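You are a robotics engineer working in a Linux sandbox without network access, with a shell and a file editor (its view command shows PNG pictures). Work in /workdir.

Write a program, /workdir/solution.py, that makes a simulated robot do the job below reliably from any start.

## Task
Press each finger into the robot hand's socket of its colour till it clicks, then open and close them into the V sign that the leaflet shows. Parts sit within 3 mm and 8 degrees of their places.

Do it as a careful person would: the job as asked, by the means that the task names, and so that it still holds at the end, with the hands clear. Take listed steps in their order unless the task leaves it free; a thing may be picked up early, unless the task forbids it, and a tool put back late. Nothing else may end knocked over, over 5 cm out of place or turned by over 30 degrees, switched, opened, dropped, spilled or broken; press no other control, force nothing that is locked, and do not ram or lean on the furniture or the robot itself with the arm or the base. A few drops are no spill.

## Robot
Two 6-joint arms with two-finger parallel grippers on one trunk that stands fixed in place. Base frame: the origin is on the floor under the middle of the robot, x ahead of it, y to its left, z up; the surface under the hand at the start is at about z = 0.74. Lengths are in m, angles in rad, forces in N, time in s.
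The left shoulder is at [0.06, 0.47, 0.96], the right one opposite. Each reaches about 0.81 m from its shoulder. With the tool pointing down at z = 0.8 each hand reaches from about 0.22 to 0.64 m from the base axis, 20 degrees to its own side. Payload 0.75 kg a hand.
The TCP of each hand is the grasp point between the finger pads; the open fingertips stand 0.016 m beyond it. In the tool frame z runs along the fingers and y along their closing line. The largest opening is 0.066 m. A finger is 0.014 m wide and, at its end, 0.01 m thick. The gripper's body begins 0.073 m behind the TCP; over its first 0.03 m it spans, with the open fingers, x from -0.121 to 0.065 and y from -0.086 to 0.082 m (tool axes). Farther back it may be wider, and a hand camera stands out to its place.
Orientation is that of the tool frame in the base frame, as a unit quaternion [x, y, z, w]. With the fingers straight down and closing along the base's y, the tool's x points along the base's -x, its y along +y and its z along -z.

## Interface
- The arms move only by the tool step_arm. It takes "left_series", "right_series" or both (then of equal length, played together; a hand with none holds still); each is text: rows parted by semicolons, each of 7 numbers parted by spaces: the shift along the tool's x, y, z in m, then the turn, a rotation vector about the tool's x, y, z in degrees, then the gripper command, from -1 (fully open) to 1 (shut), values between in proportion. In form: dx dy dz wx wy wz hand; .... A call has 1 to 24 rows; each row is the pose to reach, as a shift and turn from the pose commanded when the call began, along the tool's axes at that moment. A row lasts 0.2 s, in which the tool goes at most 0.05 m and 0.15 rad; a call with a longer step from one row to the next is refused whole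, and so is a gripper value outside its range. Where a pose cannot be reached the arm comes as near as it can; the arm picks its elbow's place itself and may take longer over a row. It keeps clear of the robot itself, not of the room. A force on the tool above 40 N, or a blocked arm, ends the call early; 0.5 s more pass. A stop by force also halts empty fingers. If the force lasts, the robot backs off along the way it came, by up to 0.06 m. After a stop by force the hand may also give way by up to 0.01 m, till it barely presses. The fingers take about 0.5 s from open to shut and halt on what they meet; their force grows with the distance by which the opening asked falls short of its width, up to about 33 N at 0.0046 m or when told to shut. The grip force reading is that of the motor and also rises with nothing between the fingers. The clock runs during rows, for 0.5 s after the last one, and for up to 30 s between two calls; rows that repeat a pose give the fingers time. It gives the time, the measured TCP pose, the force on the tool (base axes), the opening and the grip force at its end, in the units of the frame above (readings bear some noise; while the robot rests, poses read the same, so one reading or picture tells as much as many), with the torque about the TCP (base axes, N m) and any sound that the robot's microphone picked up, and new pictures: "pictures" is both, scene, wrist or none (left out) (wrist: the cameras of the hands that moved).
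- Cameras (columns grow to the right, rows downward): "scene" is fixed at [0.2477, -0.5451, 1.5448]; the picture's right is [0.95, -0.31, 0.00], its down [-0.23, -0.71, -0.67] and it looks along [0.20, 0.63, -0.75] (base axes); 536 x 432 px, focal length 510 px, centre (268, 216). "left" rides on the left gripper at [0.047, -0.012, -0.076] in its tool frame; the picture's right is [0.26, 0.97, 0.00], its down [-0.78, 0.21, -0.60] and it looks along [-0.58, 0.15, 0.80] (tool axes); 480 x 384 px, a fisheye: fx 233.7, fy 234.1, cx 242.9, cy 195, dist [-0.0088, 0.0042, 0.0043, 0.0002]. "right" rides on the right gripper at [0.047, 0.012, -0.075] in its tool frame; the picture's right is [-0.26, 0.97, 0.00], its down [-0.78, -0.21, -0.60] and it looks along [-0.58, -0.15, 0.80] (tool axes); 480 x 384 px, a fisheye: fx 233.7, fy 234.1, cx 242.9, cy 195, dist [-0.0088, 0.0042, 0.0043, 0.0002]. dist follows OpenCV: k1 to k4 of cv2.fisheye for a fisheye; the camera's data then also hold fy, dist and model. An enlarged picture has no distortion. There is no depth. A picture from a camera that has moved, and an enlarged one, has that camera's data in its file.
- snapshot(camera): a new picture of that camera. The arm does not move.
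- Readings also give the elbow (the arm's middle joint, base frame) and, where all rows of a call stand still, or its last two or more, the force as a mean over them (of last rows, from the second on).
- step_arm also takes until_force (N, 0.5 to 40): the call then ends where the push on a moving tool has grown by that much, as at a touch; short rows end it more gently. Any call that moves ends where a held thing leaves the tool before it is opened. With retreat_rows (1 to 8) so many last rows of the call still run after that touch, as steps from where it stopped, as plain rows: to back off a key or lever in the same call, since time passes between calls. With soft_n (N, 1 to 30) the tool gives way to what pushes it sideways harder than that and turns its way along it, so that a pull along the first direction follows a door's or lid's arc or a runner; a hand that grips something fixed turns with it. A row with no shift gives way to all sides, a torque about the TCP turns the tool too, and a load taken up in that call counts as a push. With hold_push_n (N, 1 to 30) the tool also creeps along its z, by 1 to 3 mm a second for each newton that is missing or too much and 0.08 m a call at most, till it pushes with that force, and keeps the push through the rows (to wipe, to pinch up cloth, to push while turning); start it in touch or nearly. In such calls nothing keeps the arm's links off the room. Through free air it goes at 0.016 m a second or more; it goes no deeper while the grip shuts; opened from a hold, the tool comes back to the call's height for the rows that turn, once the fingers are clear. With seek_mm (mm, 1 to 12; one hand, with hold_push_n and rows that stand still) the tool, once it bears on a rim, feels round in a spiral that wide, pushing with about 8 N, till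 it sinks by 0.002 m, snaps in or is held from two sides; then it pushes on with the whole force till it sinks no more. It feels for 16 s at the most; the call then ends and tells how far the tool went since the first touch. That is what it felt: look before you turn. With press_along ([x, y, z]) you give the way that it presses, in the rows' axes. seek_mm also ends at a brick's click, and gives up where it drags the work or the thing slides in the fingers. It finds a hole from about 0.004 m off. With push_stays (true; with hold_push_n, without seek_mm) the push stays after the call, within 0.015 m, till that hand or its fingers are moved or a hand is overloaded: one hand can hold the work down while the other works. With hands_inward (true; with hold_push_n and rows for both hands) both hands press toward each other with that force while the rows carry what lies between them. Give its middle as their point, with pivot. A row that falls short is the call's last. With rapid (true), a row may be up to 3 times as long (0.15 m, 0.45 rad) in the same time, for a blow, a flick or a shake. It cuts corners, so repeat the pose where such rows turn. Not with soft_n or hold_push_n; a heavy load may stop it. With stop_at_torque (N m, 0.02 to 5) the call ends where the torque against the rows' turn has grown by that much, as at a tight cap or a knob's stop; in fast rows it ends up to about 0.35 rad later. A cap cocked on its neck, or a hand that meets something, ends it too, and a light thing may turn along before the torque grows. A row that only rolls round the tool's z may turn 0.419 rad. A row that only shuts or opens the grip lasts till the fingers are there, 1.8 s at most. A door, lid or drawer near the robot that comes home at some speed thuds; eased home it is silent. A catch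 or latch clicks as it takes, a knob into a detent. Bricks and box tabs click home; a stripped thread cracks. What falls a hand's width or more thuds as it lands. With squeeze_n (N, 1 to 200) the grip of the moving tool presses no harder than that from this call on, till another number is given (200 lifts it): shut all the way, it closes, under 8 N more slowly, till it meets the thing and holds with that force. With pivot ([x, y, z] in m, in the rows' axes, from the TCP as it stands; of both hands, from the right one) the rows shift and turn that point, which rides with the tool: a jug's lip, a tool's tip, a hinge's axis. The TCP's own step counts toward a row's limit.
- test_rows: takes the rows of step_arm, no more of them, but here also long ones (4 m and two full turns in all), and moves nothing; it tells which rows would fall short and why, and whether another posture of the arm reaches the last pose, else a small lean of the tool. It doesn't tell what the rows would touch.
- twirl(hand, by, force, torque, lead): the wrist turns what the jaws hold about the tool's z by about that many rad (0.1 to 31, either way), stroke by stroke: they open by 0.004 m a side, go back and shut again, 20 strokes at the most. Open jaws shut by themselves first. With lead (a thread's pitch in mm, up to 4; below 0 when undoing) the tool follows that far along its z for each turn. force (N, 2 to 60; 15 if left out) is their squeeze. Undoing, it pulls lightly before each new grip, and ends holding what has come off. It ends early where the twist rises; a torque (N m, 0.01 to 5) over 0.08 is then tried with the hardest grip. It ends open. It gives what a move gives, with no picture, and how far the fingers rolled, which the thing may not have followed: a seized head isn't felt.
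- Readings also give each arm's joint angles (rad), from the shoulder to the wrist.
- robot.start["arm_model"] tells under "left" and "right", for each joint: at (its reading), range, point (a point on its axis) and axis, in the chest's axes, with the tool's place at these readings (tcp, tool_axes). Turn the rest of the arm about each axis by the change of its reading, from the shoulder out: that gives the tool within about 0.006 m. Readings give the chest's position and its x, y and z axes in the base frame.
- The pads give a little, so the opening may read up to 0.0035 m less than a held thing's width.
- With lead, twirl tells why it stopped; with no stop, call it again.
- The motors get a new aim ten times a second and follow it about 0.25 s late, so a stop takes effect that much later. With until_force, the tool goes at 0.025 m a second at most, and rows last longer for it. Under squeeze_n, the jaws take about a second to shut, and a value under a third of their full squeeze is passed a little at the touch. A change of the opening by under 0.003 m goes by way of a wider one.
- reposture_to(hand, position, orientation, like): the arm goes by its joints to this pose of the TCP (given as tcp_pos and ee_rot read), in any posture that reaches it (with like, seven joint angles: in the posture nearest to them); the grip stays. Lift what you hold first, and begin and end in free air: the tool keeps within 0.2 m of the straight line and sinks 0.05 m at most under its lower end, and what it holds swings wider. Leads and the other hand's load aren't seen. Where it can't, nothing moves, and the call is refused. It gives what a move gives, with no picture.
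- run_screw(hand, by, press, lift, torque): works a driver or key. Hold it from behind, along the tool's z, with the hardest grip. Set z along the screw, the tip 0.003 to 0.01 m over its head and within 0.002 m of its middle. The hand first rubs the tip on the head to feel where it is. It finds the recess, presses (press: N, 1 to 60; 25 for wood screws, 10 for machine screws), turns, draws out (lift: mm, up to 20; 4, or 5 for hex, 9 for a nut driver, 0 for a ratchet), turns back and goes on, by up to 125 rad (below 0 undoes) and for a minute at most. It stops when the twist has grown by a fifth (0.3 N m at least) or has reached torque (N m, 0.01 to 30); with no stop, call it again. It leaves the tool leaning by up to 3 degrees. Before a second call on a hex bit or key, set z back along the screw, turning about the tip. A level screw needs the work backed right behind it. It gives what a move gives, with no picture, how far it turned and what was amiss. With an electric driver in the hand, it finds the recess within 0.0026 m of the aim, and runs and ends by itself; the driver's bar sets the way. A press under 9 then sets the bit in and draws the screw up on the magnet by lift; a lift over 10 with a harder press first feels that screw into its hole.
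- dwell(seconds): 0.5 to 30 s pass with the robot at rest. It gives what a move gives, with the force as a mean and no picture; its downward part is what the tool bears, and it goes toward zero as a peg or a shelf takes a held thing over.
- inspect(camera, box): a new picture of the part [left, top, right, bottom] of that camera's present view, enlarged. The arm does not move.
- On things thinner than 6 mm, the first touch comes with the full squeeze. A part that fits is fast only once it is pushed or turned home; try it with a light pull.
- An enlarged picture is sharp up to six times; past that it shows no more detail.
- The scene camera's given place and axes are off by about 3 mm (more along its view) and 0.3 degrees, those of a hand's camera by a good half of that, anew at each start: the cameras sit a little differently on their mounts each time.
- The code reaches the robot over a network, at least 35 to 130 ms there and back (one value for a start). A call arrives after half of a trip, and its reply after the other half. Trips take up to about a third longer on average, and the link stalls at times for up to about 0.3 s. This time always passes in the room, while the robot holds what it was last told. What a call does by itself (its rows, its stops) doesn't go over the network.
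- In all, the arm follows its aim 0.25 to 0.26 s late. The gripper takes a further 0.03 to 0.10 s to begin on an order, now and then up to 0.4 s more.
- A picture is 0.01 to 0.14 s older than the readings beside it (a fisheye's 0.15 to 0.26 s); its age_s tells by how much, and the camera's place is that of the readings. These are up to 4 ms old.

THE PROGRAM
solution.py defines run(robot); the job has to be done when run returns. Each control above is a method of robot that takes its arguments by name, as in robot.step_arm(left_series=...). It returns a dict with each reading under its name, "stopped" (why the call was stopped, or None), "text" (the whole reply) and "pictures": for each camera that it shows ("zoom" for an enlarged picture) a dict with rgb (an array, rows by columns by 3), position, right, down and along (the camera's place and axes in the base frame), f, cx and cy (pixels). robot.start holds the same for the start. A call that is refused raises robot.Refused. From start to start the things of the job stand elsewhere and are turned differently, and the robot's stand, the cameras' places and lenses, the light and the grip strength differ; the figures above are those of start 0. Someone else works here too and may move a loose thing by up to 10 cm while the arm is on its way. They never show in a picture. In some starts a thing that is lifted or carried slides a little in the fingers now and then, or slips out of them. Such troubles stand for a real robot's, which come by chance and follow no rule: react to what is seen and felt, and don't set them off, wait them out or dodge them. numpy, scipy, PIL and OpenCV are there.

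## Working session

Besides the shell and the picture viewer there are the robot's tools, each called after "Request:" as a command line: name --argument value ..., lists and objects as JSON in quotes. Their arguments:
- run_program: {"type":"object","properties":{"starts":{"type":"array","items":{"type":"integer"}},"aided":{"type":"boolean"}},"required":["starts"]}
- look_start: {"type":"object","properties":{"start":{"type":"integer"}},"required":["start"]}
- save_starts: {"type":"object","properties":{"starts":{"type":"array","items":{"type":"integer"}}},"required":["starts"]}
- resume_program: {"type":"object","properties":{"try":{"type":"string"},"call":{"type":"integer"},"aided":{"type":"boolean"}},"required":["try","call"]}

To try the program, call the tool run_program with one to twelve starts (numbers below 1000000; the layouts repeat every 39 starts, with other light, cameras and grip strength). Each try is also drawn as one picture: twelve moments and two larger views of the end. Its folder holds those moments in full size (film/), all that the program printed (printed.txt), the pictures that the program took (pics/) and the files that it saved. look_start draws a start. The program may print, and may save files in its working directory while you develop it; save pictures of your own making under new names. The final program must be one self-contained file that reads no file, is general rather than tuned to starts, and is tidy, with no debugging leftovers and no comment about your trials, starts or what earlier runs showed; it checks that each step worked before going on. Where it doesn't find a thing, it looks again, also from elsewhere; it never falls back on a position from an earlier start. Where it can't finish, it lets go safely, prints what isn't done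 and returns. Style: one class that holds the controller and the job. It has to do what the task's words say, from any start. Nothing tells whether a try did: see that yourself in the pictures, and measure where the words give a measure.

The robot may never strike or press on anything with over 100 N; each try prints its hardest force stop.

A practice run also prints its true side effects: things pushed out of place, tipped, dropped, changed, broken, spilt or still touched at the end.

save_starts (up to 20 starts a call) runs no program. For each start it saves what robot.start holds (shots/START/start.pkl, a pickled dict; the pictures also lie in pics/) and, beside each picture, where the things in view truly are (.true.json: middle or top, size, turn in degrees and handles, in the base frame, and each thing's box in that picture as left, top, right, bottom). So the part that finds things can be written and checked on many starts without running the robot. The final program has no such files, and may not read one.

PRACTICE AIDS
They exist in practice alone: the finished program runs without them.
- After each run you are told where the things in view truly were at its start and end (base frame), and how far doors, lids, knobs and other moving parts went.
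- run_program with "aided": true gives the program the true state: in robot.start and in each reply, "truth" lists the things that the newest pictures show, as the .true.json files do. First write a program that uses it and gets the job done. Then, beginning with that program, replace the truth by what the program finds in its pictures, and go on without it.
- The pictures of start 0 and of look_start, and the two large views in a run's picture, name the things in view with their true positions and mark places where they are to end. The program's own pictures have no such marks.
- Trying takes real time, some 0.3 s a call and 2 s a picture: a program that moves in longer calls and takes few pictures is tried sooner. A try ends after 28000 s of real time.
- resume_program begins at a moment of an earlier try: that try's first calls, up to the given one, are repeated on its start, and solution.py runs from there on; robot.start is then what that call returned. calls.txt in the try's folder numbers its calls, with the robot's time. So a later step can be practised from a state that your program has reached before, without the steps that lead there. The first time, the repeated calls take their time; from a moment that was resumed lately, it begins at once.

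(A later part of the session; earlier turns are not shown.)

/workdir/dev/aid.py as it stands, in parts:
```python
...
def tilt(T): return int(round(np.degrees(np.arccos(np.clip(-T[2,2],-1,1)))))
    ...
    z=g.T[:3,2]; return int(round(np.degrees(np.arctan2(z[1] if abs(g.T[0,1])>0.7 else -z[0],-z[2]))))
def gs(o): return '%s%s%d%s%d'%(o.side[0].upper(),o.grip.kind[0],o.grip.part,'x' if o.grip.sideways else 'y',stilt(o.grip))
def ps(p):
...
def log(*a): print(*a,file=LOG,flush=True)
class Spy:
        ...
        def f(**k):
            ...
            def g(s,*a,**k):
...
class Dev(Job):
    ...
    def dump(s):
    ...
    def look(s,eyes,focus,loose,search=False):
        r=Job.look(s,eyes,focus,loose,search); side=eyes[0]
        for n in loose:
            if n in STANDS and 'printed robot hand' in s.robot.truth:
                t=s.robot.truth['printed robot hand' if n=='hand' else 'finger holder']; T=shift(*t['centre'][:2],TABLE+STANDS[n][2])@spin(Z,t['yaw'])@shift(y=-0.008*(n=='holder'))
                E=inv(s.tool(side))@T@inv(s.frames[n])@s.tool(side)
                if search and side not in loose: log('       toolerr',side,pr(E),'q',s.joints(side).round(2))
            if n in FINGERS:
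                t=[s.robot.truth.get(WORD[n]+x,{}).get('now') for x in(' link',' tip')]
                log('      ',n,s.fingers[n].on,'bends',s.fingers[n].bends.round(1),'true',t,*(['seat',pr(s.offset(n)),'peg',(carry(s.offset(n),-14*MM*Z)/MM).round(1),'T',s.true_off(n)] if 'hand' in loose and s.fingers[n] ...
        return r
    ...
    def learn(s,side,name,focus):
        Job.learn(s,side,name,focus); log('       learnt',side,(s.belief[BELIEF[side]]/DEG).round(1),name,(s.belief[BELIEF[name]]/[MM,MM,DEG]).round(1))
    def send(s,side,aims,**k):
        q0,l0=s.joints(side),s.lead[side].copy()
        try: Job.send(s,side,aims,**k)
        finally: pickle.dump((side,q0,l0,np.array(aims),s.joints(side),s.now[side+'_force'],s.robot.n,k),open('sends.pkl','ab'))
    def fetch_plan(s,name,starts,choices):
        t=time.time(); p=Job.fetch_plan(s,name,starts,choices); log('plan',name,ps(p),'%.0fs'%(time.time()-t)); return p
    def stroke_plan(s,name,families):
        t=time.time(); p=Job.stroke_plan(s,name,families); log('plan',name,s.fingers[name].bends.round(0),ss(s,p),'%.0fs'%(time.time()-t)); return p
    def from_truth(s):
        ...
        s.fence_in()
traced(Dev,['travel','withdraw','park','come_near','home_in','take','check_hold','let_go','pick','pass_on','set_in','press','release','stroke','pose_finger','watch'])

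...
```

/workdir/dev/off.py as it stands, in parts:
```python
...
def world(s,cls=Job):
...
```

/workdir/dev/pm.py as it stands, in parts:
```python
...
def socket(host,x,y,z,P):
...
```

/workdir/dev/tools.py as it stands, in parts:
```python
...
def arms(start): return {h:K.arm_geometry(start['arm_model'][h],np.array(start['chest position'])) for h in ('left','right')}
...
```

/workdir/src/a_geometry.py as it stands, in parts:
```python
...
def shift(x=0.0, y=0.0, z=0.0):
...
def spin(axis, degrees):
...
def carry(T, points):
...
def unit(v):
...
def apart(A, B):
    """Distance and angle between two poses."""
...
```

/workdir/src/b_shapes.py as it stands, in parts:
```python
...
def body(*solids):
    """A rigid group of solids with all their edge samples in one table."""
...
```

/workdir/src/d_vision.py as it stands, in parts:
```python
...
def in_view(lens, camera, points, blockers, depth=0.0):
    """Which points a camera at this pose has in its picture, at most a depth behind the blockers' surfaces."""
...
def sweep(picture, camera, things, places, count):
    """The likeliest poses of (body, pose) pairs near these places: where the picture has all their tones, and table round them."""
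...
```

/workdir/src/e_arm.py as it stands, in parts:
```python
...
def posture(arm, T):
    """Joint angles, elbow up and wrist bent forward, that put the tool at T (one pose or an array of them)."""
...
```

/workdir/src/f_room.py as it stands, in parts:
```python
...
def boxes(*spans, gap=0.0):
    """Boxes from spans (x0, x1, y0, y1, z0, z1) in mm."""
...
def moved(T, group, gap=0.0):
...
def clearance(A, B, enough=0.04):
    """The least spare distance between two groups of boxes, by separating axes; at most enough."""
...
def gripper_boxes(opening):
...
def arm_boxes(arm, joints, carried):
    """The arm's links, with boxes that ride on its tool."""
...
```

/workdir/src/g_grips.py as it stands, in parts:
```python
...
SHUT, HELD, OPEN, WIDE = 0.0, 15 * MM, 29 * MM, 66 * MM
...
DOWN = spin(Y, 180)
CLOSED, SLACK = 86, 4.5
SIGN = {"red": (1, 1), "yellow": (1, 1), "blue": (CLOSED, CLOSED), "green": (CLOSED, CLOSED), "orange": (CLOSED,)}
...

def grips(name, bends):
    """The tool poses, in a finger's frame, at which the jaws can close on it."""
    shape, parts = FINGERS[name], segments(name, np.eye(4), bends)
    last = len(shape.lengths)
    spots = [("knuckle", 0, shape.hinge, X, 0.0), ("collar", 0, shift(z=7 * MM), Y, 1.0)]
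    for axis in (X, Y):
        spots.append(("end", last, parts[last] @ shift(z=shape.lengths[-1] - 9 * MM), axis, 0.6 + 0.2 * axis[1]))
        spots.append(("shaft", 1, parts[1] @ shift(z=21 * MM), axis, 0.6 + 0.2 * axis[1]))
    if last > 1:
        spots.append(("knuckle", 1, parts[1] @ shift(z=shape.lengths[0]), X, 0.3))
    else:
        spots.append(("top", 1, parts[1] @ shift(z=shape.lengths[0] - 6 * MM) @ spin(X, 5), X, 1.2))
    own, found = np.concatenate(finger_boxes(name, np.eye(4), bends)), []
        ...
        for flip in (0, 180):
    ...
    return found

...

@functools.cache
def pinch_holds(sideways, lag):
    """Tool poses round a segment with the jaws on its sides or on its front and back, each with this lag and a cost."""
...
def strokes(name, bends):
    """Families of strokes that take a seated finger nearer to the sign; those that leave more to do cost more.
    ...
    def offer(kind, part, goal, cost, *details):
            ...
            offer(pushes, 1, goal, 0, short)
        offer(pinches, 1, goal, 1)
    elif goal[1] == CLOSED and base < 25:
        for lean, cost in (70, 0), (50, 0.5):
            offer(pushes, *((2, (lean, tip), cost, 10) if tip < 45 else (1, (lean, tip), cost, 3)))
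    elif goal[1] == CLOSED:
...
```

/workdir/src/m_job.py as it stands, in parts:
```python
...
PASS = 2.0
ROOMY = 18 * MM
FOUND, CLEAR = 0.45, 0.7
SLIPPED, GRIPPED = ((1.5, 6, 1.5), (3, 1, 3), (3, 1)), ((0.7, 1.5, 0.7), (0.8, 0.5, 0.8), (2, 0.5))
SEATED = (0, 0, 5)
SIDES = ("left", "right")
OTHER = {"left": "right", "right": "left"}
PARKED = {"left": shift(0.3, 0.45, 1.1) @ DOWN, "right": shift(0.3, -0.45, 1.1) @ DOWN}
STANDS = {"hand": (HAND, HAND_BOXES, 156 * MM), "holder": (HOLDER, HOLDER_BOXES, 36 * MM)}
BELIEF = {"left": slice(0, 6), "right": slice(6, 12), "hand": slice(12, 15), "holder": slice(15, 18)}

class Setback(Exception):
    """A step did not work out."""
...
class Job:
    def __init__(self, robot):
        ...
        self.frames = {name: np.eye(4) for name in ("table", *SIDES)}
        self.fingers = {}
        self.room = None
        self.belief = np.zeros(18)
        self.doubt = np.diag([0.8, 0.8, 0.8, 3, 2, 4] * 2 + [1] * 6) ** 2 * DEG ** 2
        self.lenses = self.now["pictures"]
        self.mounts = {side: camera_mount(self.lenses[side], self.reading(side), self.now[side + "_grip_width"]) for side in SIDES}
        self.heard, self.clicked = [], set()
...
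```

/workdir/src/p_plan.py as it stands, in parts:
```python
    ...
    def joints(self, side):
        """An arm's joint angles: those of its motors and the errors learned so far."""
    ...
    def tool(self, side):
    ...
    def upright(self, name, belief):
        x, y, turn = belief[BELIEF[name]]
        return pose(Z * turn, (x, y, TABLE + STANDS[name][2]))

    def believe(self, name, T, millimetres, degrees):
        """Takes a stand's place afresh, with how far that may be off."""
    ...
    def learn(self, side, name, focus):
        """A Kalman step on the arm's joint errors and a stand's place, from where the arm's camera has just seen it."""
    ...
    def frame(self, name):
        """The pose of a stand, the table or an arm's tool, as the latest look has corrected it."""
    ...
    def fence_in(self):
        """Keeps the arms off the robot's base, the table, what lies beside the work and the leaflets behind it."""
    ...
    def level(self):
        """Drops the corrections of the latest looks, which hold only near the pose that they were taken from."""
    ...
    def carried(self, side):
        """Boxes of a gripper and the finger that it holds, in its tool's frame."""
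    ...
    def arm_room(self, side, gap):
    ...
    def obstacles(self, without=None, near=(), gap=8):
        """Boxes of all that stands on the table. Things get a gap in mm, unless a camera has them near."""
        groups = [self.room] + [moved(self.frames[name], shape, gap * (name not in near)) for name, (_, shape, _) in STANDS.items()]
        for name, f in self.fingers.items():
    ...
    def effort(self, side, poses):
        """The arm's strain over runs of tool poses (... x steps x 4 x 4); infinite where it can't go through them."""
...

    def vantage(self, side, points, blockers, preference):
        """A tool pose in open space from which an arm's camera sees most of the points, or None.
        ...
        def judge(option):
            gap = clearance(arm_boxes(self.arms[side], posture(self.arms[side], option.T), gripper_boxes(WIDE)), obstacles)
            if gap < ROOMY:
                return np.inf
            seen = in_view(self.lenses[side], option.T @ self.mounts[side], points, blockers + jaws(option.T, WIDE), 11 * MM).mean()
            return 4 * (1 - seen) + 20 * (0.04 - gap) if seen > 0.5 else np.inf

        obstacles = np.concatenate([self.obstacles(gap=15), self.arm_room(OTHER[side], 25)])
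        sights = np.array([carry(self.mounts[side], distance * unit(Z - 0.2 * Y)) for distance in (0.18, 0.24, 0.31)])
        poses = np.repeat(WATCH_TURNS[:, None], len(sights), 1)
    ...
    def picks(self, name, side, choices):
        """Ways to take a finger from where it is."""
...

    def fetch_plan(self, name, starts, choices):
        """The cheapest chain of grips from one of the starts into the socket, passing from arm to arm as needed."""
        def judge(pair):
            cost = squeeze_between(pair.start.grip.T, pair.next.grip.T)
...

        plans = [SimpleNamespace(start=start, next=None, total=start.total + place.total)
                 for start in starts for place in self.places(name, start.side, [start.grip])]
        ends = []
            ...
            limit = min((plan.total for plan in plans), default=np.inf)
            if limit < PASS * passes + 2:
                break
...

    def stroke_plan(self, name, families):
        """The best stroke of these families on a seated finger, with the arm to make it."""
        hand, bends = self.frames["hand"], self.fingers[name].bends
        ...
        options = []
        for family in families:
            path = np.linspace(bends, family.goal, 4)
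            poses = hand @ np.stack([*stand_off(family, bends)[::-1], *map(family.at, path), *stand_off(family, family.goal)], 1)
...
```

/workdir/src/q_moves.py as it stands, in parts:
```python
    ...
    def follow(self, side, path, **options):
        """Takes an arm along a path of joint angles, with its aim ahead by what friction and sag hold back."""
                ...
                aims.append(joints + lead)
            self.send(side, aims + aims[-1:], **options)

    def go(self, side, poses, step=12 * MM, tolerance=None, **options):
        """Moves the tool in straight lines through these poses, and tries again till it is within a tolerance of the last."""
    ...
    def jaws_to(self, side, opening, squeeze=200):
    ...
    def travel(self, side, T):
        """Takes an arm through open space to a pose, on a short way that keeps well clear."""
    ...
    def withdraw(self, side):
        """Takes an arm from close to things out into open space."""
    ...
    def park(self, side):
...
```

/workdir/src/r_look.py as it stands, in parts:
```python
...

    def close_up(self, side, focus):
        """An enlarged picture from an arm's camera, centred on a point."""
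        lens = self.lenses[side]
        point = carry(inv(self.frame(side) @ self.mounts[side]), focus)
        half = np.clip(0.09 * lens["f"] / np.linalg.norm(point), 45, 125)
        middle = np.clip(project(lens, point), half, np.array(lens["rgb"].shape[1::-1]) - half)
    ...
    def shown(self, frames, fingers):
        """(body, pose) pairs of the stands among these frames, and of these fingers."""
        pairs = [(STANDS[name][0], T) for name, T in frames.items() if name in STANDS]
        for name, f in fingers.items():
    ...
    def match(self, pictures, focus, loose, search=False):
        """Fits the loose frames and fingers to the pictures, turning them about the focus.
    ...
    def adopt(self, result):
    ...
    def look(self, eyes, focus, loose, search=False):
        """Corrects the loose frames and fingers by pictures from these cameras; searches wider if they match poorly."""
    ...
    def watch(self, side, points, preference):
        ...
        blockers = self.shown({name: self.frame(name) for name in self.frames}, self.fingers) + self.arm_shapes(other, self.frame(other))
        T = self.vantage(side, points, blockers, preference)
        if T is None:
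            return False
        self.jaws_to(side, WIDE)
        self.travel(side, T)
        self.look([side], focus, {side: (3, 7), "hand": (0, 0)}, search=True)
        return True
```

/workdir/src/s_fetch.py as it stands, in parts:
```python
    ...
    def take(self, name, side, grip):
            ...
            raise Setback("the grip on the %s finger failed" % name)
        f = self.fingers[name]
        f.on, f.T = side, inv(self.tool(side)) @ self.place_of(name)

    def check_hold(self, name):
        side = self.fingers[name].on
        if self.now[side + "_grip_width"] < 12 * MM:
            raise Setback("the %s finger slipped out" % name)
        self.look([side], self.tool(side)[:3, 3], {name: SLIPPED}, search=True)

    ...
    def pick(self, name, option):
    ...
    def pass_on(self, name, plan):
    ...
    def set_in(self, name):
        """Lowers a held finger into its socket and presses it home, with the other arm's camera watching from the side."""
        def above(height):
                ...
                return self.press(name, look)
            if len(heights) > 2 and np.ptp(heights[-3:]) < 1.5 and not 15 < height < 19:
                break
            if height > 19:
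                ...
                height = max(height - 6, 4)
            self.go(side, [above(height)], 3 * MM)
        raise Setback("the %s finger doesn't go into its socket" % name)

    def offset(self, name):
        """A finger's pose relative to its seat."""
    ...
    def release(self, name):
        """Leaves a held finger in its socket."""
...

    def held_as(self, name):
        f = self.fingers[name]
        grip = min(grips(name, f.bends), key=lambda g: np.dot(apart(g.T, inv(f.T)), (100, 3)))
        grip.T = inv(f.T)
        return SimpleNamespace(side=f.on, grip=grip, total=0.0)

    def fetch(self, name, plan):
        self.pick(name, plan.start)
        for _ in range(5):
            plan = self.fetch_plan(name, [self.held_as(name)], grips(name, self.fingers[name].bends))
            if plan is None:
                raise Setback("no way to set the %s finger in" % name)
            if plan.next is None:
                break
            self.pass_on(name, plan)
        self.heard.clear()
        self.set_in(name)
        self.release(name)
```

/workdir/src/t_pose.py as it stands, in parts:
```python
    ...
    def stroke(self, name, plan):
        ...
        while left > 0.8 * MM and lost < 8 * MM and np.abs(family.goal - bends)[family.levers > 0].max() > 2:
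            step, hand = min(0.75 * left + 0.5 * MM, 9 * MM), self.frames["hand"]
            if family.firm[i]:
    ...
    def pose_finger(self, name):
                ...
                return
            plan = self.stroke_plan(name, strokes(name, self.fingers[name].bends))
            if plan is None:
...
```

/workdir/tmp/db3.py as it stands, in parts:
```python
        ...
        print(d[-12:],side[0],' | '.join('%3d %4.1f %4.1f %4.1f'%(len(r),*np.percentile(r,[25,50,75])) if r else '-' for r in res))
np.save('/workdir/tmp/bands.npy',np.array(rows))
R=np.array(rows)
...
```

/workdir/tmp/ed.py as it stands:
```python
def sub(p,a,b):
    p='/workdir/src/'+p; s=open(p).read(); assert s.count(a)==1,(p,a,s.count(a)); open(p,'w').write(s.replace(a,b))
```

```bash
cd /workdir; python3 - <<'E'
import sys; sys.path.insert(0,'/workdir/tmp')
from ed import sub
sub('q_moves.py','''            self.send(side, aims + aims[-1:], **options)
''','''            self.send(side, aims + aims[-1:], **options)
            self.lead[side] = lead
''')
sub('m_job.py','''STANDS = {"hand": (HAND, HAND_BOXES, 156 * MM), "holder": (HOLDER, HOLDER_BOXES, 36 * MM)}
''','''LOOKOUTS = [shift(x, y, 1.1) @ spin(Y, -tilt) @ DOWN for x, y, tilt in ((0.35, 0.12, 12), (0.39, 0.02, 25), (0.3, 0.2, 0), (0.3, 0, 0))]
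STANDS = {"hand": SimpleNamespace(body=HAND, boxes=HAND_BOXES, height=156 * MM),
          "holder": SimpleNamespace(body=HOLDER, boxes=HOLDER_BOXES, height=36 * MM)}
''')
sub('m_job.py','''        self.fingers = {}
        self.room = None
''','''        self.fingers = {name: SimpleNamespace(on="holder", T=shape.slot @ spin(X, 3 * (name in CURLED)),
                                              bends=np.full(len(shape.lengths), 85.0 * (name in CURLED))) for name, shape in FINGERS.items()}
        self.room = moved(shift(z=TABLE), boxes((-300, 900, -900, 900, -100, 270)))
''')
sub('m_job.py','''        self.lenses = self.now["pictures"]
''','''        self.believe("hand", shift(0.45, 0.15), 100, 180)
        self.believe("holder", shift(0.45, -0.15), 100, 180)
        self.lenses = self.now["pictures"]
''')
sub('m_job.py','''SIDES = (''','''CURLED = ("blue", "yellow")
SIDES = (''')
sub('p_plan.py','''TABLE + STANDS[name][2]''','''TABLE + STANDS[name].height''')
sub('p_plan.py','''[moved(self.frames[name], shape, gap * (name not in near)) for name, (_, shape, _) in STANDS.items()]''','''[moved(self.frames[name], stand.boxes, gap * (name not in near)) for name, stand in STANDS.items()]''')
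sub('r_look.py','''(STANDS[name][0], T)''','''(STANDS[name].body, T)''')
sub('r_look.py','''    def close_up(self, side, focus):
        """An enlarged picture from an arm's camera, centred on a point."""''','''    def close_up(self, side, focus, radius=0.09):
        """An enlarged picture from an arm's camera of what lies within a radius of a point."""''')
sub('r_look.py','''np.clip(0.09 * lens["f"] / np.linalg.norm(point), 45, 125)''','''np.clip(radius * lens["f"] / np.linalg.norm(point), 45, 1400 * radius * (radius < 0.13) + 180 * (radius >= 0.13))''')
sub('r_look.py','''1400 * radius * (radius < 0.13) + 180 * (radius >= 0.13)''','''1400 * radius''')
sub('r_look.py','''        self.look([side], focus, {side: (3, 7), "hand": (0, 0)}, search=True)
        return True
''','''        try:
            self.look([side], focus, {side: (3, 10), "hand": (0, 0)}, search=True)
        except Setback:
            return False
        return True
''')
sub('s_fetch.py','''            if len(heights) > 2 and np.ptp(heights[-3:]) < 1.5 and not 15 < height < 19:
                break''','''            if len(heights) > 2 and np.ptp(heights[-3:]) < 1.5 and height < 15:
                break''')
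sub('s_fetch.py','''            self.go(side, [above(height)], 3 * MM)
        raise''','''            self.go(side, [above(height)], 3 * MM, 1.2 * MM if height > 15 else None)
        raise''')
sub('t_pose.py','''            step, hand = min(0.75 * left + 0.5 * MM, 9 * MM), self.frames["hand"]''','''            step, hand = min(0.6 * left + 0.5 * MM, 9 * MM), self.frames["hand"]''')
sub('g_grips.py','''CLOSED, SLACK = 86, 4.5''','''CLOSED, SLACK = 86.5, 5''')
sub('g_grips.py','''        offer(pinches, 1, goal, 1)
''','''        offer(pinches, 1, goal, 1)
        if len(bends) > 1:
            offer(pinches, 2, (min(base, CLOSED), tip), 2) if base > CLOSED else None
''')
E
cat > src/r_survey.py <<'E'

    # ------------------------------------------------------------ finding the stands

    def middle(self, name):
        return carry(self.frames[name], -Z * STANDS[name].height / 2)

    def recognise(self, side, name, anew=False):
        """Takes a close look at a stand, which may be turned half round from what is believed. Tells whether it is there."""
        T, focus, results = self.frames[name], self.middle(name), []
        picture = self.close_up(side, focus, 0.135)
        for turn in (0, 180):
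            self.frames[name] = T @ spin(Z, turn)
            results.append(self.match([picture], focus, {name: (4, 12)}, True))
        best = max(results, key=lambda result: result.score)
        if best.share > SURE:
            if anew or best is results[1]:
                self.believe(name, best.frames[name], 40, 10)
            self.adopt(best)
            self.learn(side, name, focus)
        self.level()
        return best.share > SURE

    def search(self, side, name):
        """Searches all that an arm's camera now sees for a stand. Tells whether it is there."""
        picture = {**self.robot.snapshot(camera=side)["pictures"][side], "eye": side}
        camera, height = self.frame(side) @ self.mounts[side], STANDS[name].height
        things = self.shown({name: np.eye(4)}, {finger: f for finger, f in self.fingers.items() if f.on == name})
        spots = np.array(list(itertools.product(np.arange(0.25, 0.7, 0.1), np.arange(-0.4, 0.41, 0.1), [TABLE + height])))
        places = [shift(*spot) @ spin(Z, turn) for spot in spots[in_view(picture, camera, spots - Z * height / 2, [])]
                  for turn in range(0, 360, 15)]
        for self.frames[name] in sweep(picture, camera, things, places, 25):
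            result = self.match([picture], self.middle(name), {name: (4, 10)}, True)
            self.frames[name] = result.frames[name]
            if result.share > 0.5 and result.score > 10 and self.recognise(side, name, anew=True):
                return True
        self.level()
        return False

    def locate(self, name):
        """Finds a stand: from where the nearer arm is, else from one lookout after another."""
        sides = SIDES if self.frames[name][1, 3] > 0 else SIDES[::-1]
        if self.search(sides[0], name):
            return
        for side in sides:
            mirror = np.diag([1, 1 if side == "left" else -1, 1, 1])
            self.park(OTHER[side])
            for lookout in LOOKOUTS:
                self.travel(side, mirror @ lookout @ mirror)
                if self.search(side, name):
                    return
        raise Setback("the %s is nowhere to be seen" % name)

    def revisit(self, side, name):
        """Takes an arm to a good view of a stand. Tells whether it is still there."""
        self.park(OTHER[side])
        points = carry(self.frames[name], STANDS[name].body.point[::40])
        T = self.vantage(side, points, [], lambda rays: 3 * np.abs(rays[:, 2] + 0.75), (0.25, 0.31, 0.37))
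        if T is not None:
            self.travel(side, T)
        return T is not None and self.recognise(side, name)

    def survey(self):
        """Finds both stands and lets each arm see both, which also shows how far its joints read wrong."""
        for side in SIDES:
            self.jaws_to(side, WIDE)
        for name in STANDS:
            self.locate(name)
        self.fence_in()
        self.revisit("left", "holder")
        self.revisit("right", "hand")
E
python3 - <<'E'
import sys; sys.path.insert(0,'/workdir/tmp')
from ed import sub
sub('p_plan.py','''    def vantage(self, side, points, blockers, preference):''','''    def vantage(self, side, points, blockers, preference, distances=(0.18, 0.24, 0.31)):''')
sub('p_plan.py','''for distance in (0.18, 0.24, 0.31)])''','''for distance in distances])''')
sub('m_job.py','''FOUND, CLEAR = 0.45, 0.7''','''FOUND, SURE, CLEAR = 0.45, 0.6, 0.7''')
E
sed -i 's/STANDS\[n\]\[2\]/STANDS[n].height/' dev/aid.py; sed -i 's/STANDS\[name\]\[2\]/STANDS[name].height/' tmp/s1.py
python3 - <<'E'
import sys; sys.path.insert(0,'/workdir/dev')
from off import *
j=world(3)
for side in SIDES:
    m=np.diag([1, 1 if side == "left" else -1, 1, 1])
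    print([ (j.effort(side,[m@L@m]).round(2)) for L in LOOKOUTS], j.effort(side,[PARKED[side]]))
for s in (3,9,15,33):
    j=world(s)
    for side in SIDES:
        j.now=dict(j.now); o=OTHER[side]; 
        keep={k:j.now[k] for k in (o+'_tcp_pos',o+'_ee_rot')}
        j.now[o+'_tcp_pos']=PARKED[o][:3,3]; j.now[o+'_ee_rot']=[0,1,0,0]
        for name in STANDS:
            t=time.time(); T=j.vantage(side,carry(j.frames[name], STANDS[name].body.point[::40]), [], lambda rays: 3 * np.abs(rays[:, 2] + 0.75), (0.25, 0.31, 0.37))
            print(s,side,name,None if T is None else (T[:3,3].round(2),tilt(T)),'%.1f'%(time.time()-t))
        j.now.update(keep)
E
```

```text
[np.float64(0.37), np.float64(inf), np.float64(0.34), np.float64(inf)] 0.3405015831258212
[np.float64(0.37), np.float64(inf), np.float64(0.34), np.float64(inf)] 0.34048037784457535
3 left hand (array([0.26, 0.11, 0.95]), 15) 0.0
3 left holder (array([ 0.4 , -0.03,  0.93]), 30) 0.0
3 right hand (array([0.3 , 0.05, 0.95]), 30) 0.0
3 right holder (array([ 0.46, -0.26,  0.89]), 15) 0.0
9 left hand (array([0.46, 0.3 , 0.95]), 15) 0.0
9 left holder (array([0.38, 0.  , 0.89]), 30) 0.0
9 right hand (array([0.42, 0.05, 0.98]), 60) 0.0
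9 right holder (array([ 0.35, -0.06,  0.89]), 15) 0.0
15 left hand (array([0.46, 0.06, 0.94]), 60) 0.0
15 left holder (array([ 0.29, -0.08,  0.88]), 30) 0.0
15 right hand (array([ 0.46, -0.01,  0.94]), 60) 0.0
15 right holder (array([ 0.26, -0.12,  0.89]), 15) 0.0
33 left hand (array([0.36, 0.18, 0.95]), 15) 0.0
33 left holder (array([ 0.42, -0.  ,  0.89]), 15) 0.0
33 right hand (array([0.39, 0.09, 0.98]), 60) 0.0
33 right holder (array([ 0.46, -0.18,  0.89]), 15) 0.0
```

```bash
cd /workdir; python3 - <<'E'
import sys; sys.path.insert(0,'/workdir/tmp')
from ed import sub
sub('p_plan.py','''preference, distances=(0.18, 0.24, 0.31)):''','''preference, distance=0.18, gap=15):''')
sub('p_plan.py','''distance * unit(Z - 0.2 * Y)) for distance in distances])''','''(distance + more) * unit(Z - 0.2 * Y)) for more in (0, 0.06, 0.13)])''')
sub('p_plan.py','''np.concatenate([self.obstacles(gap=15), self.arm_room(OTHER[side], 25)])''','''np.concatenate([self.obstacles(gap=gap), self.arm_room(OTHER[side], 25)])''')
sub('p_plan.py','''            gap = clearance(arm_boxes(self.arms[side], posture(self.arms[side], option.T), gripper_boxes(WIDE)), obstacles)
            if gap < ROOMY:
                return np.inf
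''','''            spare = clearance(arm_boxes(self.arms[side], posture(self.arms[side], option.T), self.carried(side)), obstacles)
            if spare < ROOMY:
                return np.inf
''')
sub('p_plan.py','''20 * (0.04 - gap) if''','''20 * (0.04 - spare) if''')
sub('r_survey.py''',''', (0.25, 0.31, 0.37))''',''', 0.28, 45)''')
sub('m_job.py','''LOOKOUTS = [shift(x, y, 1.1) @ spin(Y, -tilt) @ DOWN for x, y, tilt in ((0.35, 0.12, 12), (0.39, 0.02, 25), (0.3, 0.2, 0), (0.3, 0, 0))]''',
'''LOOKOUTS = [shift(*at) @ spin(Y, -tilt) @ DOWN for *at, tilt in (
    (0.35, 0.12, 1.1, 12), (0.4, 0.09, 1.08, 28), (0.3, 0.22, 1.1, 0), (0.3, 0.06, 1.08, 5))]''')
sub('r_look.py','''        T = self.vantage(side, points, blockers, preference)
        if T is None:
            return False
        self.jaws_to(side, WIDE)
''','''        self.jaws_to(side, WIDE)
        T = self.vantage(side, points, blockers, preference)
        if T is None:
            return False
''')
E
cat > src/u_run.py <<'E'

    # ------------------------------------------------------------ the whole job

    def regroup(self):
        """After a setback: frees both arms and finds out afresh where things are."""
        for side in SIDES:
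            held = [name for name, f in self.fingers.items() if f.on == side]
            if held and self.now[side + "_grip_width"] < 12 * MM:
                raise Setback("the %s finger is lost" % held[0])
            if held and np.linalg.norm(self.offset(held[0])[:3, 3]) < 22 * MM:
                self.go(side, [shift(z=26 * MM) @ self.tool(side)], 6 * MM)
            if not held and self.opening[side] == SHUT:
                self.jaws_to(side, OPEN)
            self.withdraw(side)
        self.level()
        for name in STANDS:
            sides = SIDES if self.frames[name][1, 3] > 0 else SIDES[::-1]
            if not self.revisit(sides[0], name):
                self.locate(name)
        self.fence_in()

    def work(self):
        for name in sorted(self.order, key=lambda name: self.fingers[name].on not in SIDES):
            if name not in self.clicked:
                self.fetch(name)
        for name in SIGN:
            self.pose_finger(name)

    def run(self):
        self.survey()
        self.arrange()
        for _ in range(5):
            try:
                self.work()
                break
            except Setback as trouble:
                print("Setback:", trouble)
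                log('SETBACK', trouble)
                self.regroup()
        for side in SIDES:
            self.park(side)
E
python3 - <<'E'
import sys; sys.path.insert(0,'/workdir/tmp')
from ed import sub
sub('s_fetch.py','''    def fetch(self, name, plan):
        self.pick(name, plan.start)
        for _ in range(5):
            plan = self.fetch_plan(name, [self.held_as(name)], grips(name, self.fingers[name].bends))
            if plan is None:
                raise Setback("no way to set the %s finger in" % name)
            if plan.next is None:
                break
            self.pass_on(name, plan)
        self.heard.clear()
        self.set_in(name)
        self.release(name)
''','''    def fetch(self, name):
        """Takes a finger from wherever it is into its socket."""
        for _ in range(6):
            plan = self.route(name)
            if plan is None:
                break
            if self.fingers[name].on not in SIDES:
                self.pick(name, plan.start)
            elif plan.next:
                self.pass_on(name, plan)
            else:
                self.heard.clear()
                self.set_in(name)
                return self.release(name)
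        raise Setback("no way to set the %s finger in" % name)
''')
sub('s_fetch.py','''    def held_as(self, name):
        f = self.fingers[name]
        grip = min(grips(name, f.bends), key=lambda g: np.dot(apart(g.T, inv(f.T)), (100, 3)))
        grip.T = inv(f.T)
        return SimpleNamespace(side=f.on, grip=grip, total=0.0)

''','')
sub('p_plan.py','''    def fetch_plan(self, name, starts, choices):
        """The cheapest chain of grips from one of the starts into the socket, passing from arm to arm as needed."""
''','''    def route(self, name):
        """The cheapest chain of grips that takes a finger into its socket, passing it from arm to arm as needed."""
''')
sub('p_plan.py','''        plans = [SimpleNamespace(start=start, next=None, total=start.total + place.total)
''','''        f = self.fingers[name]
        choices = grips(name, tuple(f.bends.round()))
        if f.on in SIDES:
            starts = [SimpleNamespace(side=f.on, grip=SimpleNamespace(T=inv(f.T), cost=0), total=0.0)]
        else:
            starts = [start for side in SIDES for start in self.picks(name, side, choices)]
        plans = [SimpleNamespace(start=start, next=None, total=start.total + place.total)
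''')
sub('p_plan.py','''            if limit < PASS * passes + 2:''','''            if limit < PASS * passes + 2 or not starts:''')
sub('g_grips.py','''def grips(name, bends):''','''@functools.cache
def grips(name, bends):''')
E
cat > src/p_plan2.py <<'E'

    def rehearsal(self, order):
        """The job's steps as (planner, finger, all fingers' states before it), for this order of setting them in."""
        fingers, steps = dict(self.fingers), []
        for name in order:
            steps.append(("route", name, fingers))
            fingers = {**fingers, name: SimpleNamespace(on="hand", T=FINGERS[name].socket, bends=fingers[name].bends)}
        for name in SIGN:
            while np.abs(fingers[name].bends - SIGN[name]).max() > SLACK:
                steps.append(("stroke_plan", name, fingers))
                fingers = {**fingers, name: SimpleNamespace(on="hand", T=FINGERS[name].socket, bends=strokes(name, fingers[name].bends)[0].goal)}
        return steps

    def arrange(self):
        fingers, costs = self.fingers, []
        for order in ORDERS:
            costs.append(0)
            for kind, name, self.fingers in self.rehearsal(order)[:5]:
                plan = self.route(name)
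                costs[-1] += plan.total if plan else 100
            self.fingers = fingers
            if costs[-1] < 26: break
        self.order = ORDERS[np.argmin(costs)]
        log('order', self.order, costs)
E
python3 - <<'E'
import sys; sys.path.insert(0,'/workdir/tmp')
from ed import sub
sub('m_job.py','''CURLED =''','''ORDERS = [("blue", "yellow", "green", "red", "orange"), ("blue", "yellow", "green", "orange", "red"),
          ("orange", "blue", "yellow", "green", "red")]
CURLED =''')
sub('p_plan.py','''    def stroke_plan(self, name, families):
        """The best stroke of these families on a seated finger, with the arm to make it."""''','''    def stroke_plan(self, name):
        """The best next stroke on a seated finger, with the arm to make it."""''')
sub('p_plan.py','''        for family in families:
            path''','''        for family in strokes(name, bends):
            path''')
sub('t_pose.py','''self.stroke_plan(name, strokes(name, self.fingers[name].bends))''','''self.stroke_plan(name)''')
p='/workdir/dev/aid.py'; s=open(p).read()
s=s.replace("""    def fetch_plan(s,name,starts,choices):
        t=time.time(); p=Job.fetch_plan(s,name,starts,choices)""","""    def route(s,name):
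        t=time.time(); p=Job.route(s,name)""").replace("def stroke_plan(s,name,families)","def stroke_plan(s,name)").replace("Job.stroke_plan(s,name,families)","Job.stroke_plan(s,name)")
s=s.replace("def gs(o): return ","def gs(o): return o.side[0].upper()+'held' if not hasattr(o.grip,'kind') else ")
s=s.replace("'pose_finger','watch']","'pose_finger','watch','recognise','search','locate','revisit','regroup']")
s=s.replace("""    def send(s,side,aims,**k):""","""    def follow(s,side,path,**k):
        q0=s.joints(side); Job.follow(s,side,path,**k); pickle.dump((side,q0,np.array(path),s.joints(side),s.robot.n),open('follows.pkl','ab'))
    def send(s,side,aims,**k):""")
s=s.replace("name,(s.belief[BELIEF[name]]/[MM,MM,DEG]).round(1))","name,(s.belief[BELIEF[name]]/[MM,MM,DEG]).round(1),'true',[(t['centre'][:2],t['yaw']) for t in [s.robot.truth.get('printed robot hand' if name=='hand' else 'finger holder')] if t])")
open(p,'w').write(s)
E
cat > solution.py <<'E'
import sys; sys.path.insert(0,'/workdir/dev')
from aid import *
def run(robot):
    j=Dev(Spy(robot))
    try: j.run()
    except Exception as e:
        log(traceback.format_exc()); print(repr(e))
    j.dump()
E
cp solution.py tmp/sol_dev.py
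export OMP_NUM_THREADS=1 OPENBLAS_NUM_THREADS=1; python3 - <<'E'
import sys; sys.path.insert(0,'/workdir/dev')
from off import *
j=world(21,Dev); 
for side in SIDES:
    m=np.diag([1, 1 if side == "left" else -1, 1, 1])
    print([ (j.effort(side,[m@L@m]).round(2)) for L in LOOKOUTS])
j.arrange()
for s in (3,9,15,33):
    j=world(s)
    for side,name in (('left','holder'),('right','hand')):
        j.now=dict(j.now); o=OTHER[side]; 
        keep={k:j.now[k] for k in (o+'_tcp_pos',o+'_ee_rot')}
        j.now[o+'_tcp_pos']=PARKED[o][:3,3]; j.now[o+'_ee_rot']=[0,1,0,0]
        t=time.time(); T=j.vantage(side,carry(j.frames[name], STANDS[name].body.point[::40]), [], lambda rays: 3 * np.abs(rays[:, 2] + 0.75), 0.28,45)
        print(s,side,name,None if T is None else (T[:3,3].round(2),tilt(T)),'%.1f'%(time.time()-t))
        j.now.update(keep)
E
```

```text
[np.float64(0.37), np.float64(0.21), np.float64(0.32), np.float64(0.71)]
[np.float64(0.37), np.float64(0.21), np.float64(0.32), np.float64(0.71)]
plan blue 2.6 Lk1x15 1s
plan yellow 5.4 Rk1x15>Le2x80 2s
plan green 6.8 Rs1x80>Le2y-57 5s
plan red 4.0 Re2y52 1s
plan orange 6.0 Re1x40 4s
order ('blue', 'yellow', 'green', 'red', 'orange') [np.float64(24.80527622759535)]
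3 left holder (array([ 0.37, -0.03,  0.96]), 30) 0.0
3 right hand (array([0.3 , 0.02, 0.96]), 30) 0.0
9 left holder (array([0.39, 0.02, 0.91]), 15) 0.0
9 right hand (array([0.4 , 0.09, 0.97]), 45) 0.0
15 left holder (array([ 0.28, -0.06,  0.9 ]), 30) 0.0
15 right hand (array([ 0.44, -0.02,  0.96]), 60) 0.0
33 left holder (array([0.41, 0.02, 0.91]), 15) 0.0
33 right hand (array([0.35, 0.13, 0.95]), 60) 0.0
```

Request:
run_program --starts '[40,41,42,46,59,64,65,61,53,72,74,48]' --aided true

```text
start 40: the program ran to its end; ended at 3 s after 3 calls; force stops 0; side effects: none; picture: runs/026_start40/film.png
truly, at the start (base frame, m): printed robot hand middle [0.484, 0.108, 0.818], turned -66.0 degrees; printed index finger middle [0.533, -0.104, 0.78], turned -84.0 degrees; printed long finger middle [0.546, -0.241, 0.78], turned -84.0 degrees; printed ring finger middle [0.542, -0.195, 0.78], turned -84.0 degrees; printed little finger middle [0.528, -0.058, 0.78], turned -84.0 degrees; printed thumb middle [0.537, -0.15, 0.78], turned -84.0 degrees; index finger tip middle [0.534, -0.116, 0.85], turned to 0.0 degrees (shut 0.0, open 95.0); ring finger tip middle [0.541, -0.188, 0.852], turned to 0.0 degrees (shut 0.0, open 95.0); thumb tip middle [0.537, -0.15, 0.82], turned to 0.0 degrees (shut 0.0, open 95.0); index finger link middle [0.533, -0.108, 0.814], turned to 0.0 degrees (shut 0.0, open 95.0); ring finger link middle [0.542, -0.193, 0.814], turned to 0.0 degrees (shut 0.0, open 95.0); little finger tip middle [0.491, -0.063, 0.782], turned to 85.0 degrees (shut 0.0, open 95.0); little finger link middle [0.51, -0.06, 0.795], turned to 85.0 degrees (shut 0.0, open 95.0); long finger link middle [0.523, -0.243, 0.795], turned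 to 85.0 degrees (shut 0.0, open 95.0); long finger tip middle [0.498, -0.248, 0.777], turned to 85.0 degrees (shut 0.0, open 95.0); finger holder middle [0.545, -0.149, 0.758], turned -84.0 degrees
truly, at the end (base frame, m): printed robot hand middle [0.484, 0.108, 0.818], turned -66.0 degrees; printed index finger middle [0.533, -0.104, 0.78], turned -84.0 degrees; printed long finger middle [0.546, -0.241, 0.78], turned -84.0 degrees; printed ring finger middle [0.542, -0.195, 0.78], turned -84.0 degrees; printed little finger middle [0.528, -0.058, 0.78], turned -84.0 degrees; printed thumb middle [0.537, -0.15, 0.78], turned -84.0 degrees; index finger tip middle [0.534, -0.116, 0.85], turned to 0.0 degrees (shut 0.0, open 95.0); ring finger tip middle [0.541, -0.188, 0.852], turned to 0.0 degrees (shut 0.0, open 95.0); thumb tip middle [0.537, -0.15, 0.82], turned to 0.0 degrees (shut 0.0, open 95.0); index finger link middle [0.533, -0.108, 0.814], turned to 0.0 degrees (shut 0.0, open 95.0); ring finger link middle [0.542, -0.193, 0.814], turned to 0.0 degrees (shut 0.0, open 95.0); little finger tip middle [0.491, -0.063, 0.782], turned to 85.0 degrees (shut 0.0, open 95.0); little finger link middle [0.51, -0.06, 0.795], turned to 85.0 degrees (shut 0.0, open 95.0); long finger link middle [0.523, -0.243, 0.795], turned to 85.0 degrees (shut 0.0, open 95.0); long finger tip middle [0.498, -0.248, 0.777], turned to 85.0 degrees (shut 0.0, open 95.0); finger holder middle [0.545, -0.149, 0.758], turned -84.0 degrees
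truly, parts that move: index finger tip turns from 0 (shut) to 95 (open) degrees: 0 at the start, 0 to 0 on the way, 0 at the end; ring finger tip turns from 0 (shut) to 95 (open) degrees: 0 at the start, 0 to 0 on the way, 0 at the end; thumb tip turns from 0 (shut) to 95 (open) degrees: 0 at the start, 0 to 0 on the way, 0 at the end; index finger link turns from 0 (shut) to 95 (open) degrees: 0 at the start, 0 to 0 on the way, 0 at the end; ring finger link turns from 0 (shut) to 95 (open) degrees: 0 at the start, 0 to 0 on the way, 0 at the end; little finger tip turns from 0 (shut) to 95 (open) degrees: 85 at the start, 85 to 85 on the way, 85 at the end; little finger link turns from 0 (shut) to 95 (open) degrees: 85 at the start, 85 to 85 on the way, 85 at the end; long finger link turns from 0 (shut) to 95 (open) degrees: 85 at the start, 85 to 85 on the way, 85 at the end
Setback('no free way for the right arm')

start 41: the program ran to its end; ended at 3 s after 3 calls; force stops 0; side effects: none; picture: runs/026_start41/film.png
truly, at the start (base frame, m): printed robot hand middle [0.438, 0.132, 0.818], turned 101.0 degrees; printed index finger middle [0.474, -0.167, 0.78], turned -51.0 degrees; printed long finger middle [0.56, -0.275, 0.78], turned -51.0 degrees; printed ring finger middle [0.532, -0.239, 0.78], turned -51.0 degrees; printed little finger middle [0.445, -0.132, 0.78], turned -51.0 degrees; printed thumb middle [0.503, -0.203, 0.78], turned -51.0 degrees; green plug middle [0.341, 0.286, 0.746], turned -180.0 degrees; yellow plug middle [0.431, 0.278, 0.746], turned -180.0 degrees; index finger tip middle [0.481, -0.177, 0.85], turned to 0.0 degrees (shut 0.0, open 95.0); red plug middle [0.386, 0.313, 0.746], turned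 -180.0 degrees; blue plug middle [0.476, 0.303, 0.746], turned -180.0 degrees; little finger link middle [0.431, -0.143, 0.795], turned to 85.0 degrees (shut 0.0, open 95.0); index finger link middle [0.477, -0.171, 0.814], turned to 0.0 degrees (shut 0.0, open 95.0); ring finger tip middle [0.527, -0.233, 0.852], turned to 0.0 degrees (shut 0.0, open 95.0); little finger tip middle [0.417, -0.156, 0.782], turned to 85.0 degrees (shut 0.0, open 95.0); thumb tip middle [0.503, -0.203, 0.82], turned to 0.0 degrees (shut 0.0, open 95.0)
truly, at the end (base frame, m): printed robot hand middle [0.438, 0.132, 0.818], turned 101.0 degrees; printed index finger middle [0.474, -0.167, 0.78], turned -51.0 degrees; printed long finger middle [0.56, -0.275, 0.78], turned -51.0 degrees; printed ring finger middle [0.532, -0.239, 0.78], turned -51.0 degrees; printed little finger middle [0.445, -0.132, 0.78], turned -51.0 degrees; printed thumb middle [0.503, -0.203, 0.78], turned -51.0 degrees; green plug middle [0.341, 0.286, 0.746], turned -180.0 degrees; yellow plug middle [0.431, 0.278, 0.746], turned -180.0 degrees; index finger tip middle [0.481, -0.177, 0.85], turned to 0.0 degrees (shut 0.0, open 95.0); red plug middle [0.386, 0.313, 0.746], turned -180.0 degrees; blue plug middle [0.476, 0.303, 0.746], turned -180.0 degrees; little finger link middle [0.431, -0.143, 0.795], turned to 85.0 degrees (shut 0.0, open 95.0); index finger link middle [0.477, -0.171, 0.814], turned to 0.0 degrees (shut 0.0, open 95.0); ring finger tip middle [0.527, -0.233, 0.852], turned to 0.0 degrees (shut 0.0, open 95.0); little finger tip middle [0.417, -0.156, 0.782], turned to 85.0 degrees (shut 0.0, open 95.0); thumb tip middle [0.503, -0.203, 0.82], turned to 0.0 degrees (shut 0.0, open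 95.0)
truly, parts that move: index finger tip turns from 0 (shut) to 95 (open) degrees: 0 at the start, 0 to 0 on the way, 0 at the end; little finger link turns from 0 (shut) to 95 (open) degrees: 85 at the start, 85 to 85 on the way, 85 at the end; index finger link turns from 0 (shut) to 95 (open) degrees: 0 at the start, 0 to 0 on the way, 0 at the end; ring finger tip turns from 0 (shut) to 95 (open) degrees: 0 at the start, 0 to 0 on the way, 0 at the end; little finger tip turns from 0 (shut) to 95 (open) degrees: 85 at the start, 85 to 85 on the way, 85 at the end; thumb tip turns from 0 (shut) to 95 (open) degrees: 0 at the start, 0 to 0 on the way, 0 at the end
Setback('no free way for the right arm')

start 42: the program ran to its end; ended at 1613 s after 802 calls; force stops 0; side effects: none; picture: runs/026_start42/film.png
truly, at the start (base frame, m): printed robot hand middle [0.354, 0.136, 0.818], turned -18.0 degrees; printed index finger middle [0.482, -0.129, 0.78], turned -125.0 degrees; printed long finger middle [0.402, -0.242, 0.78], turned -125.0 degrees; printed ring finger middle [0.429, -0.205, 0.78], turned -125.0 degrees; printed little finger middle [0.508, -0.091, 0.78], turned -125.0 degrees; printed thumb middle [0.455, -0.167, 0.78], turned -125.0 degrees; ring finger tip middle [0.433, -0.199, 0.852], turned to 0.0 degrees (shut 0.0, open 95.0); yellow plug middle [0.331, 0.277, 0.746], turned 180.0 degrees; index finger tip middle [0.475, -0.139, 0.85], turned to 0.0 degrees (shut 0.0, open 95.0); blue plug middle [0.376, 0.302, 0.746], turned 180.0 degrees; green plug middle [0.241, 0.285, 0.746], turned 180.0 degrees; ring finger link middle [0.43, -0.203, 0.814], turned to 0.0 degrees (shut 0.0, open 95.0); red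 plug middle [0.286, 0.312, 0.746], turned 180.0 degrees; thumb tip middle [0.455, -0.167, 0.82], turned to 0.0 degrees (shut 0.0, open 95.0); long finger link middle [0.383, -0.228, 0.795], turned to 85.0 degrees (shut 0.0, open 95.0); little finger tip middle [0.477, -0.072, 0.782], turned to 85.0 degrees (shut 0.0, open 95.0)
truly, at the end (base frame, m): printed robot hand middle [0.354, 0.136, 0.818], turned -17.0 degrees; printed index finger middle [0.387, 0.126, 0.9], turned -18.0 degrees; printed long finger middle [0.365, 0.133, 0.9], turned -18.0 degrees; printed ring finger middle [0.342, 0.14, 0.9], turned -17.0 degrees; printed little finger middle [0.319, 0.147, 0.9], turned -18.0 degrees; printed thumb middle [0.407, 0.094, 0.838], turned -18.0 degrees; heater cover middle [0.356, -0.58, 0.818], turned -90.0 degrees; new nozzle middle [0.316, -0.455, 0.766], turned 90.0 degrees; long finger tip middle [0.357, 0.135, 0.978], turned to 0.0 degrees (shut 0.0, open 95.0); nozzle block middle [0.316, -0.455, 0.753], turned -90.0 degrees; long finger link middle [0.362, 0.134, 0.937], turned to 0.0 degrees (shut 0.0, open 95.0); index finger tip middle [0.398, 0.121, 0.97], turned to 1.5 degrees (shut 0.0, open 95.0); little finger link middle [0.314, 0.131, 0.915], turned to 87.7 degrees (shut 0.0, open 95.0); index finger link middle [0.391, 0.124, 0.934], turned to 0.7 degrees (shut 0.0, open 95.0); ring finger link middle [0.335, 0.121, 0.917], turned to 83.4 degrees (shut 0.0, open 95.0); red plug middle [0.286, 0.312, 0.746], turned 180.0 degrees
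truly, parts that move: ring finger tip turns from 0 (shut) to 95 (open) degrees: 0 at the start, 0 to 88.3 on the way, 88.3 at the end; index finger tip turns from 0 (shut) to 95 (open) degrees: 0 at the start, 0 to 1.5 on the way, 1.5 at the end; ring finger link turns from 0 (shut) to 95 (open) degrees: 0 at the start, 0 to 83.4 on the way, 83.4 at the end; thumb tip turns from 0 (shut) to 95 (open) degrees: 0 at the start, 0 to 94.6 on the way, 94.6 at the end; long finger link turns from 0 (shut) to 95 (open) degrees: 85 at the start, -0 to 95 on the way, 0 at the end; little finger tip turns from 0 (shut) to 95 (open) degrees: 85 at the start, 84.8 to 85 on the way, 84.9 at the end; little finger link turns from 0 (shut) to 95 (open) degrees: 85 at the start, 85 to 87.7 on the way, 87.7 at the end; index finger link turns from 0 (shut) to 95 (open) degrees: 0 at the start, 0 to 0.7 on the way, 0.7 at the end
Setback: no way to reach the orange finger
Setback: no way to reach the orange finger
Setback: no way to reach the orange finger
Setback: no way to reach the orange finger
Setback: no way to reach the orange finger

start 46: the program did not end by itself; ended at 509 s after 248 calls; force stops 0; side effects: wh ring link1 is still touched; wh ring link2 is still touched; picture: runs/026_start46/film.png
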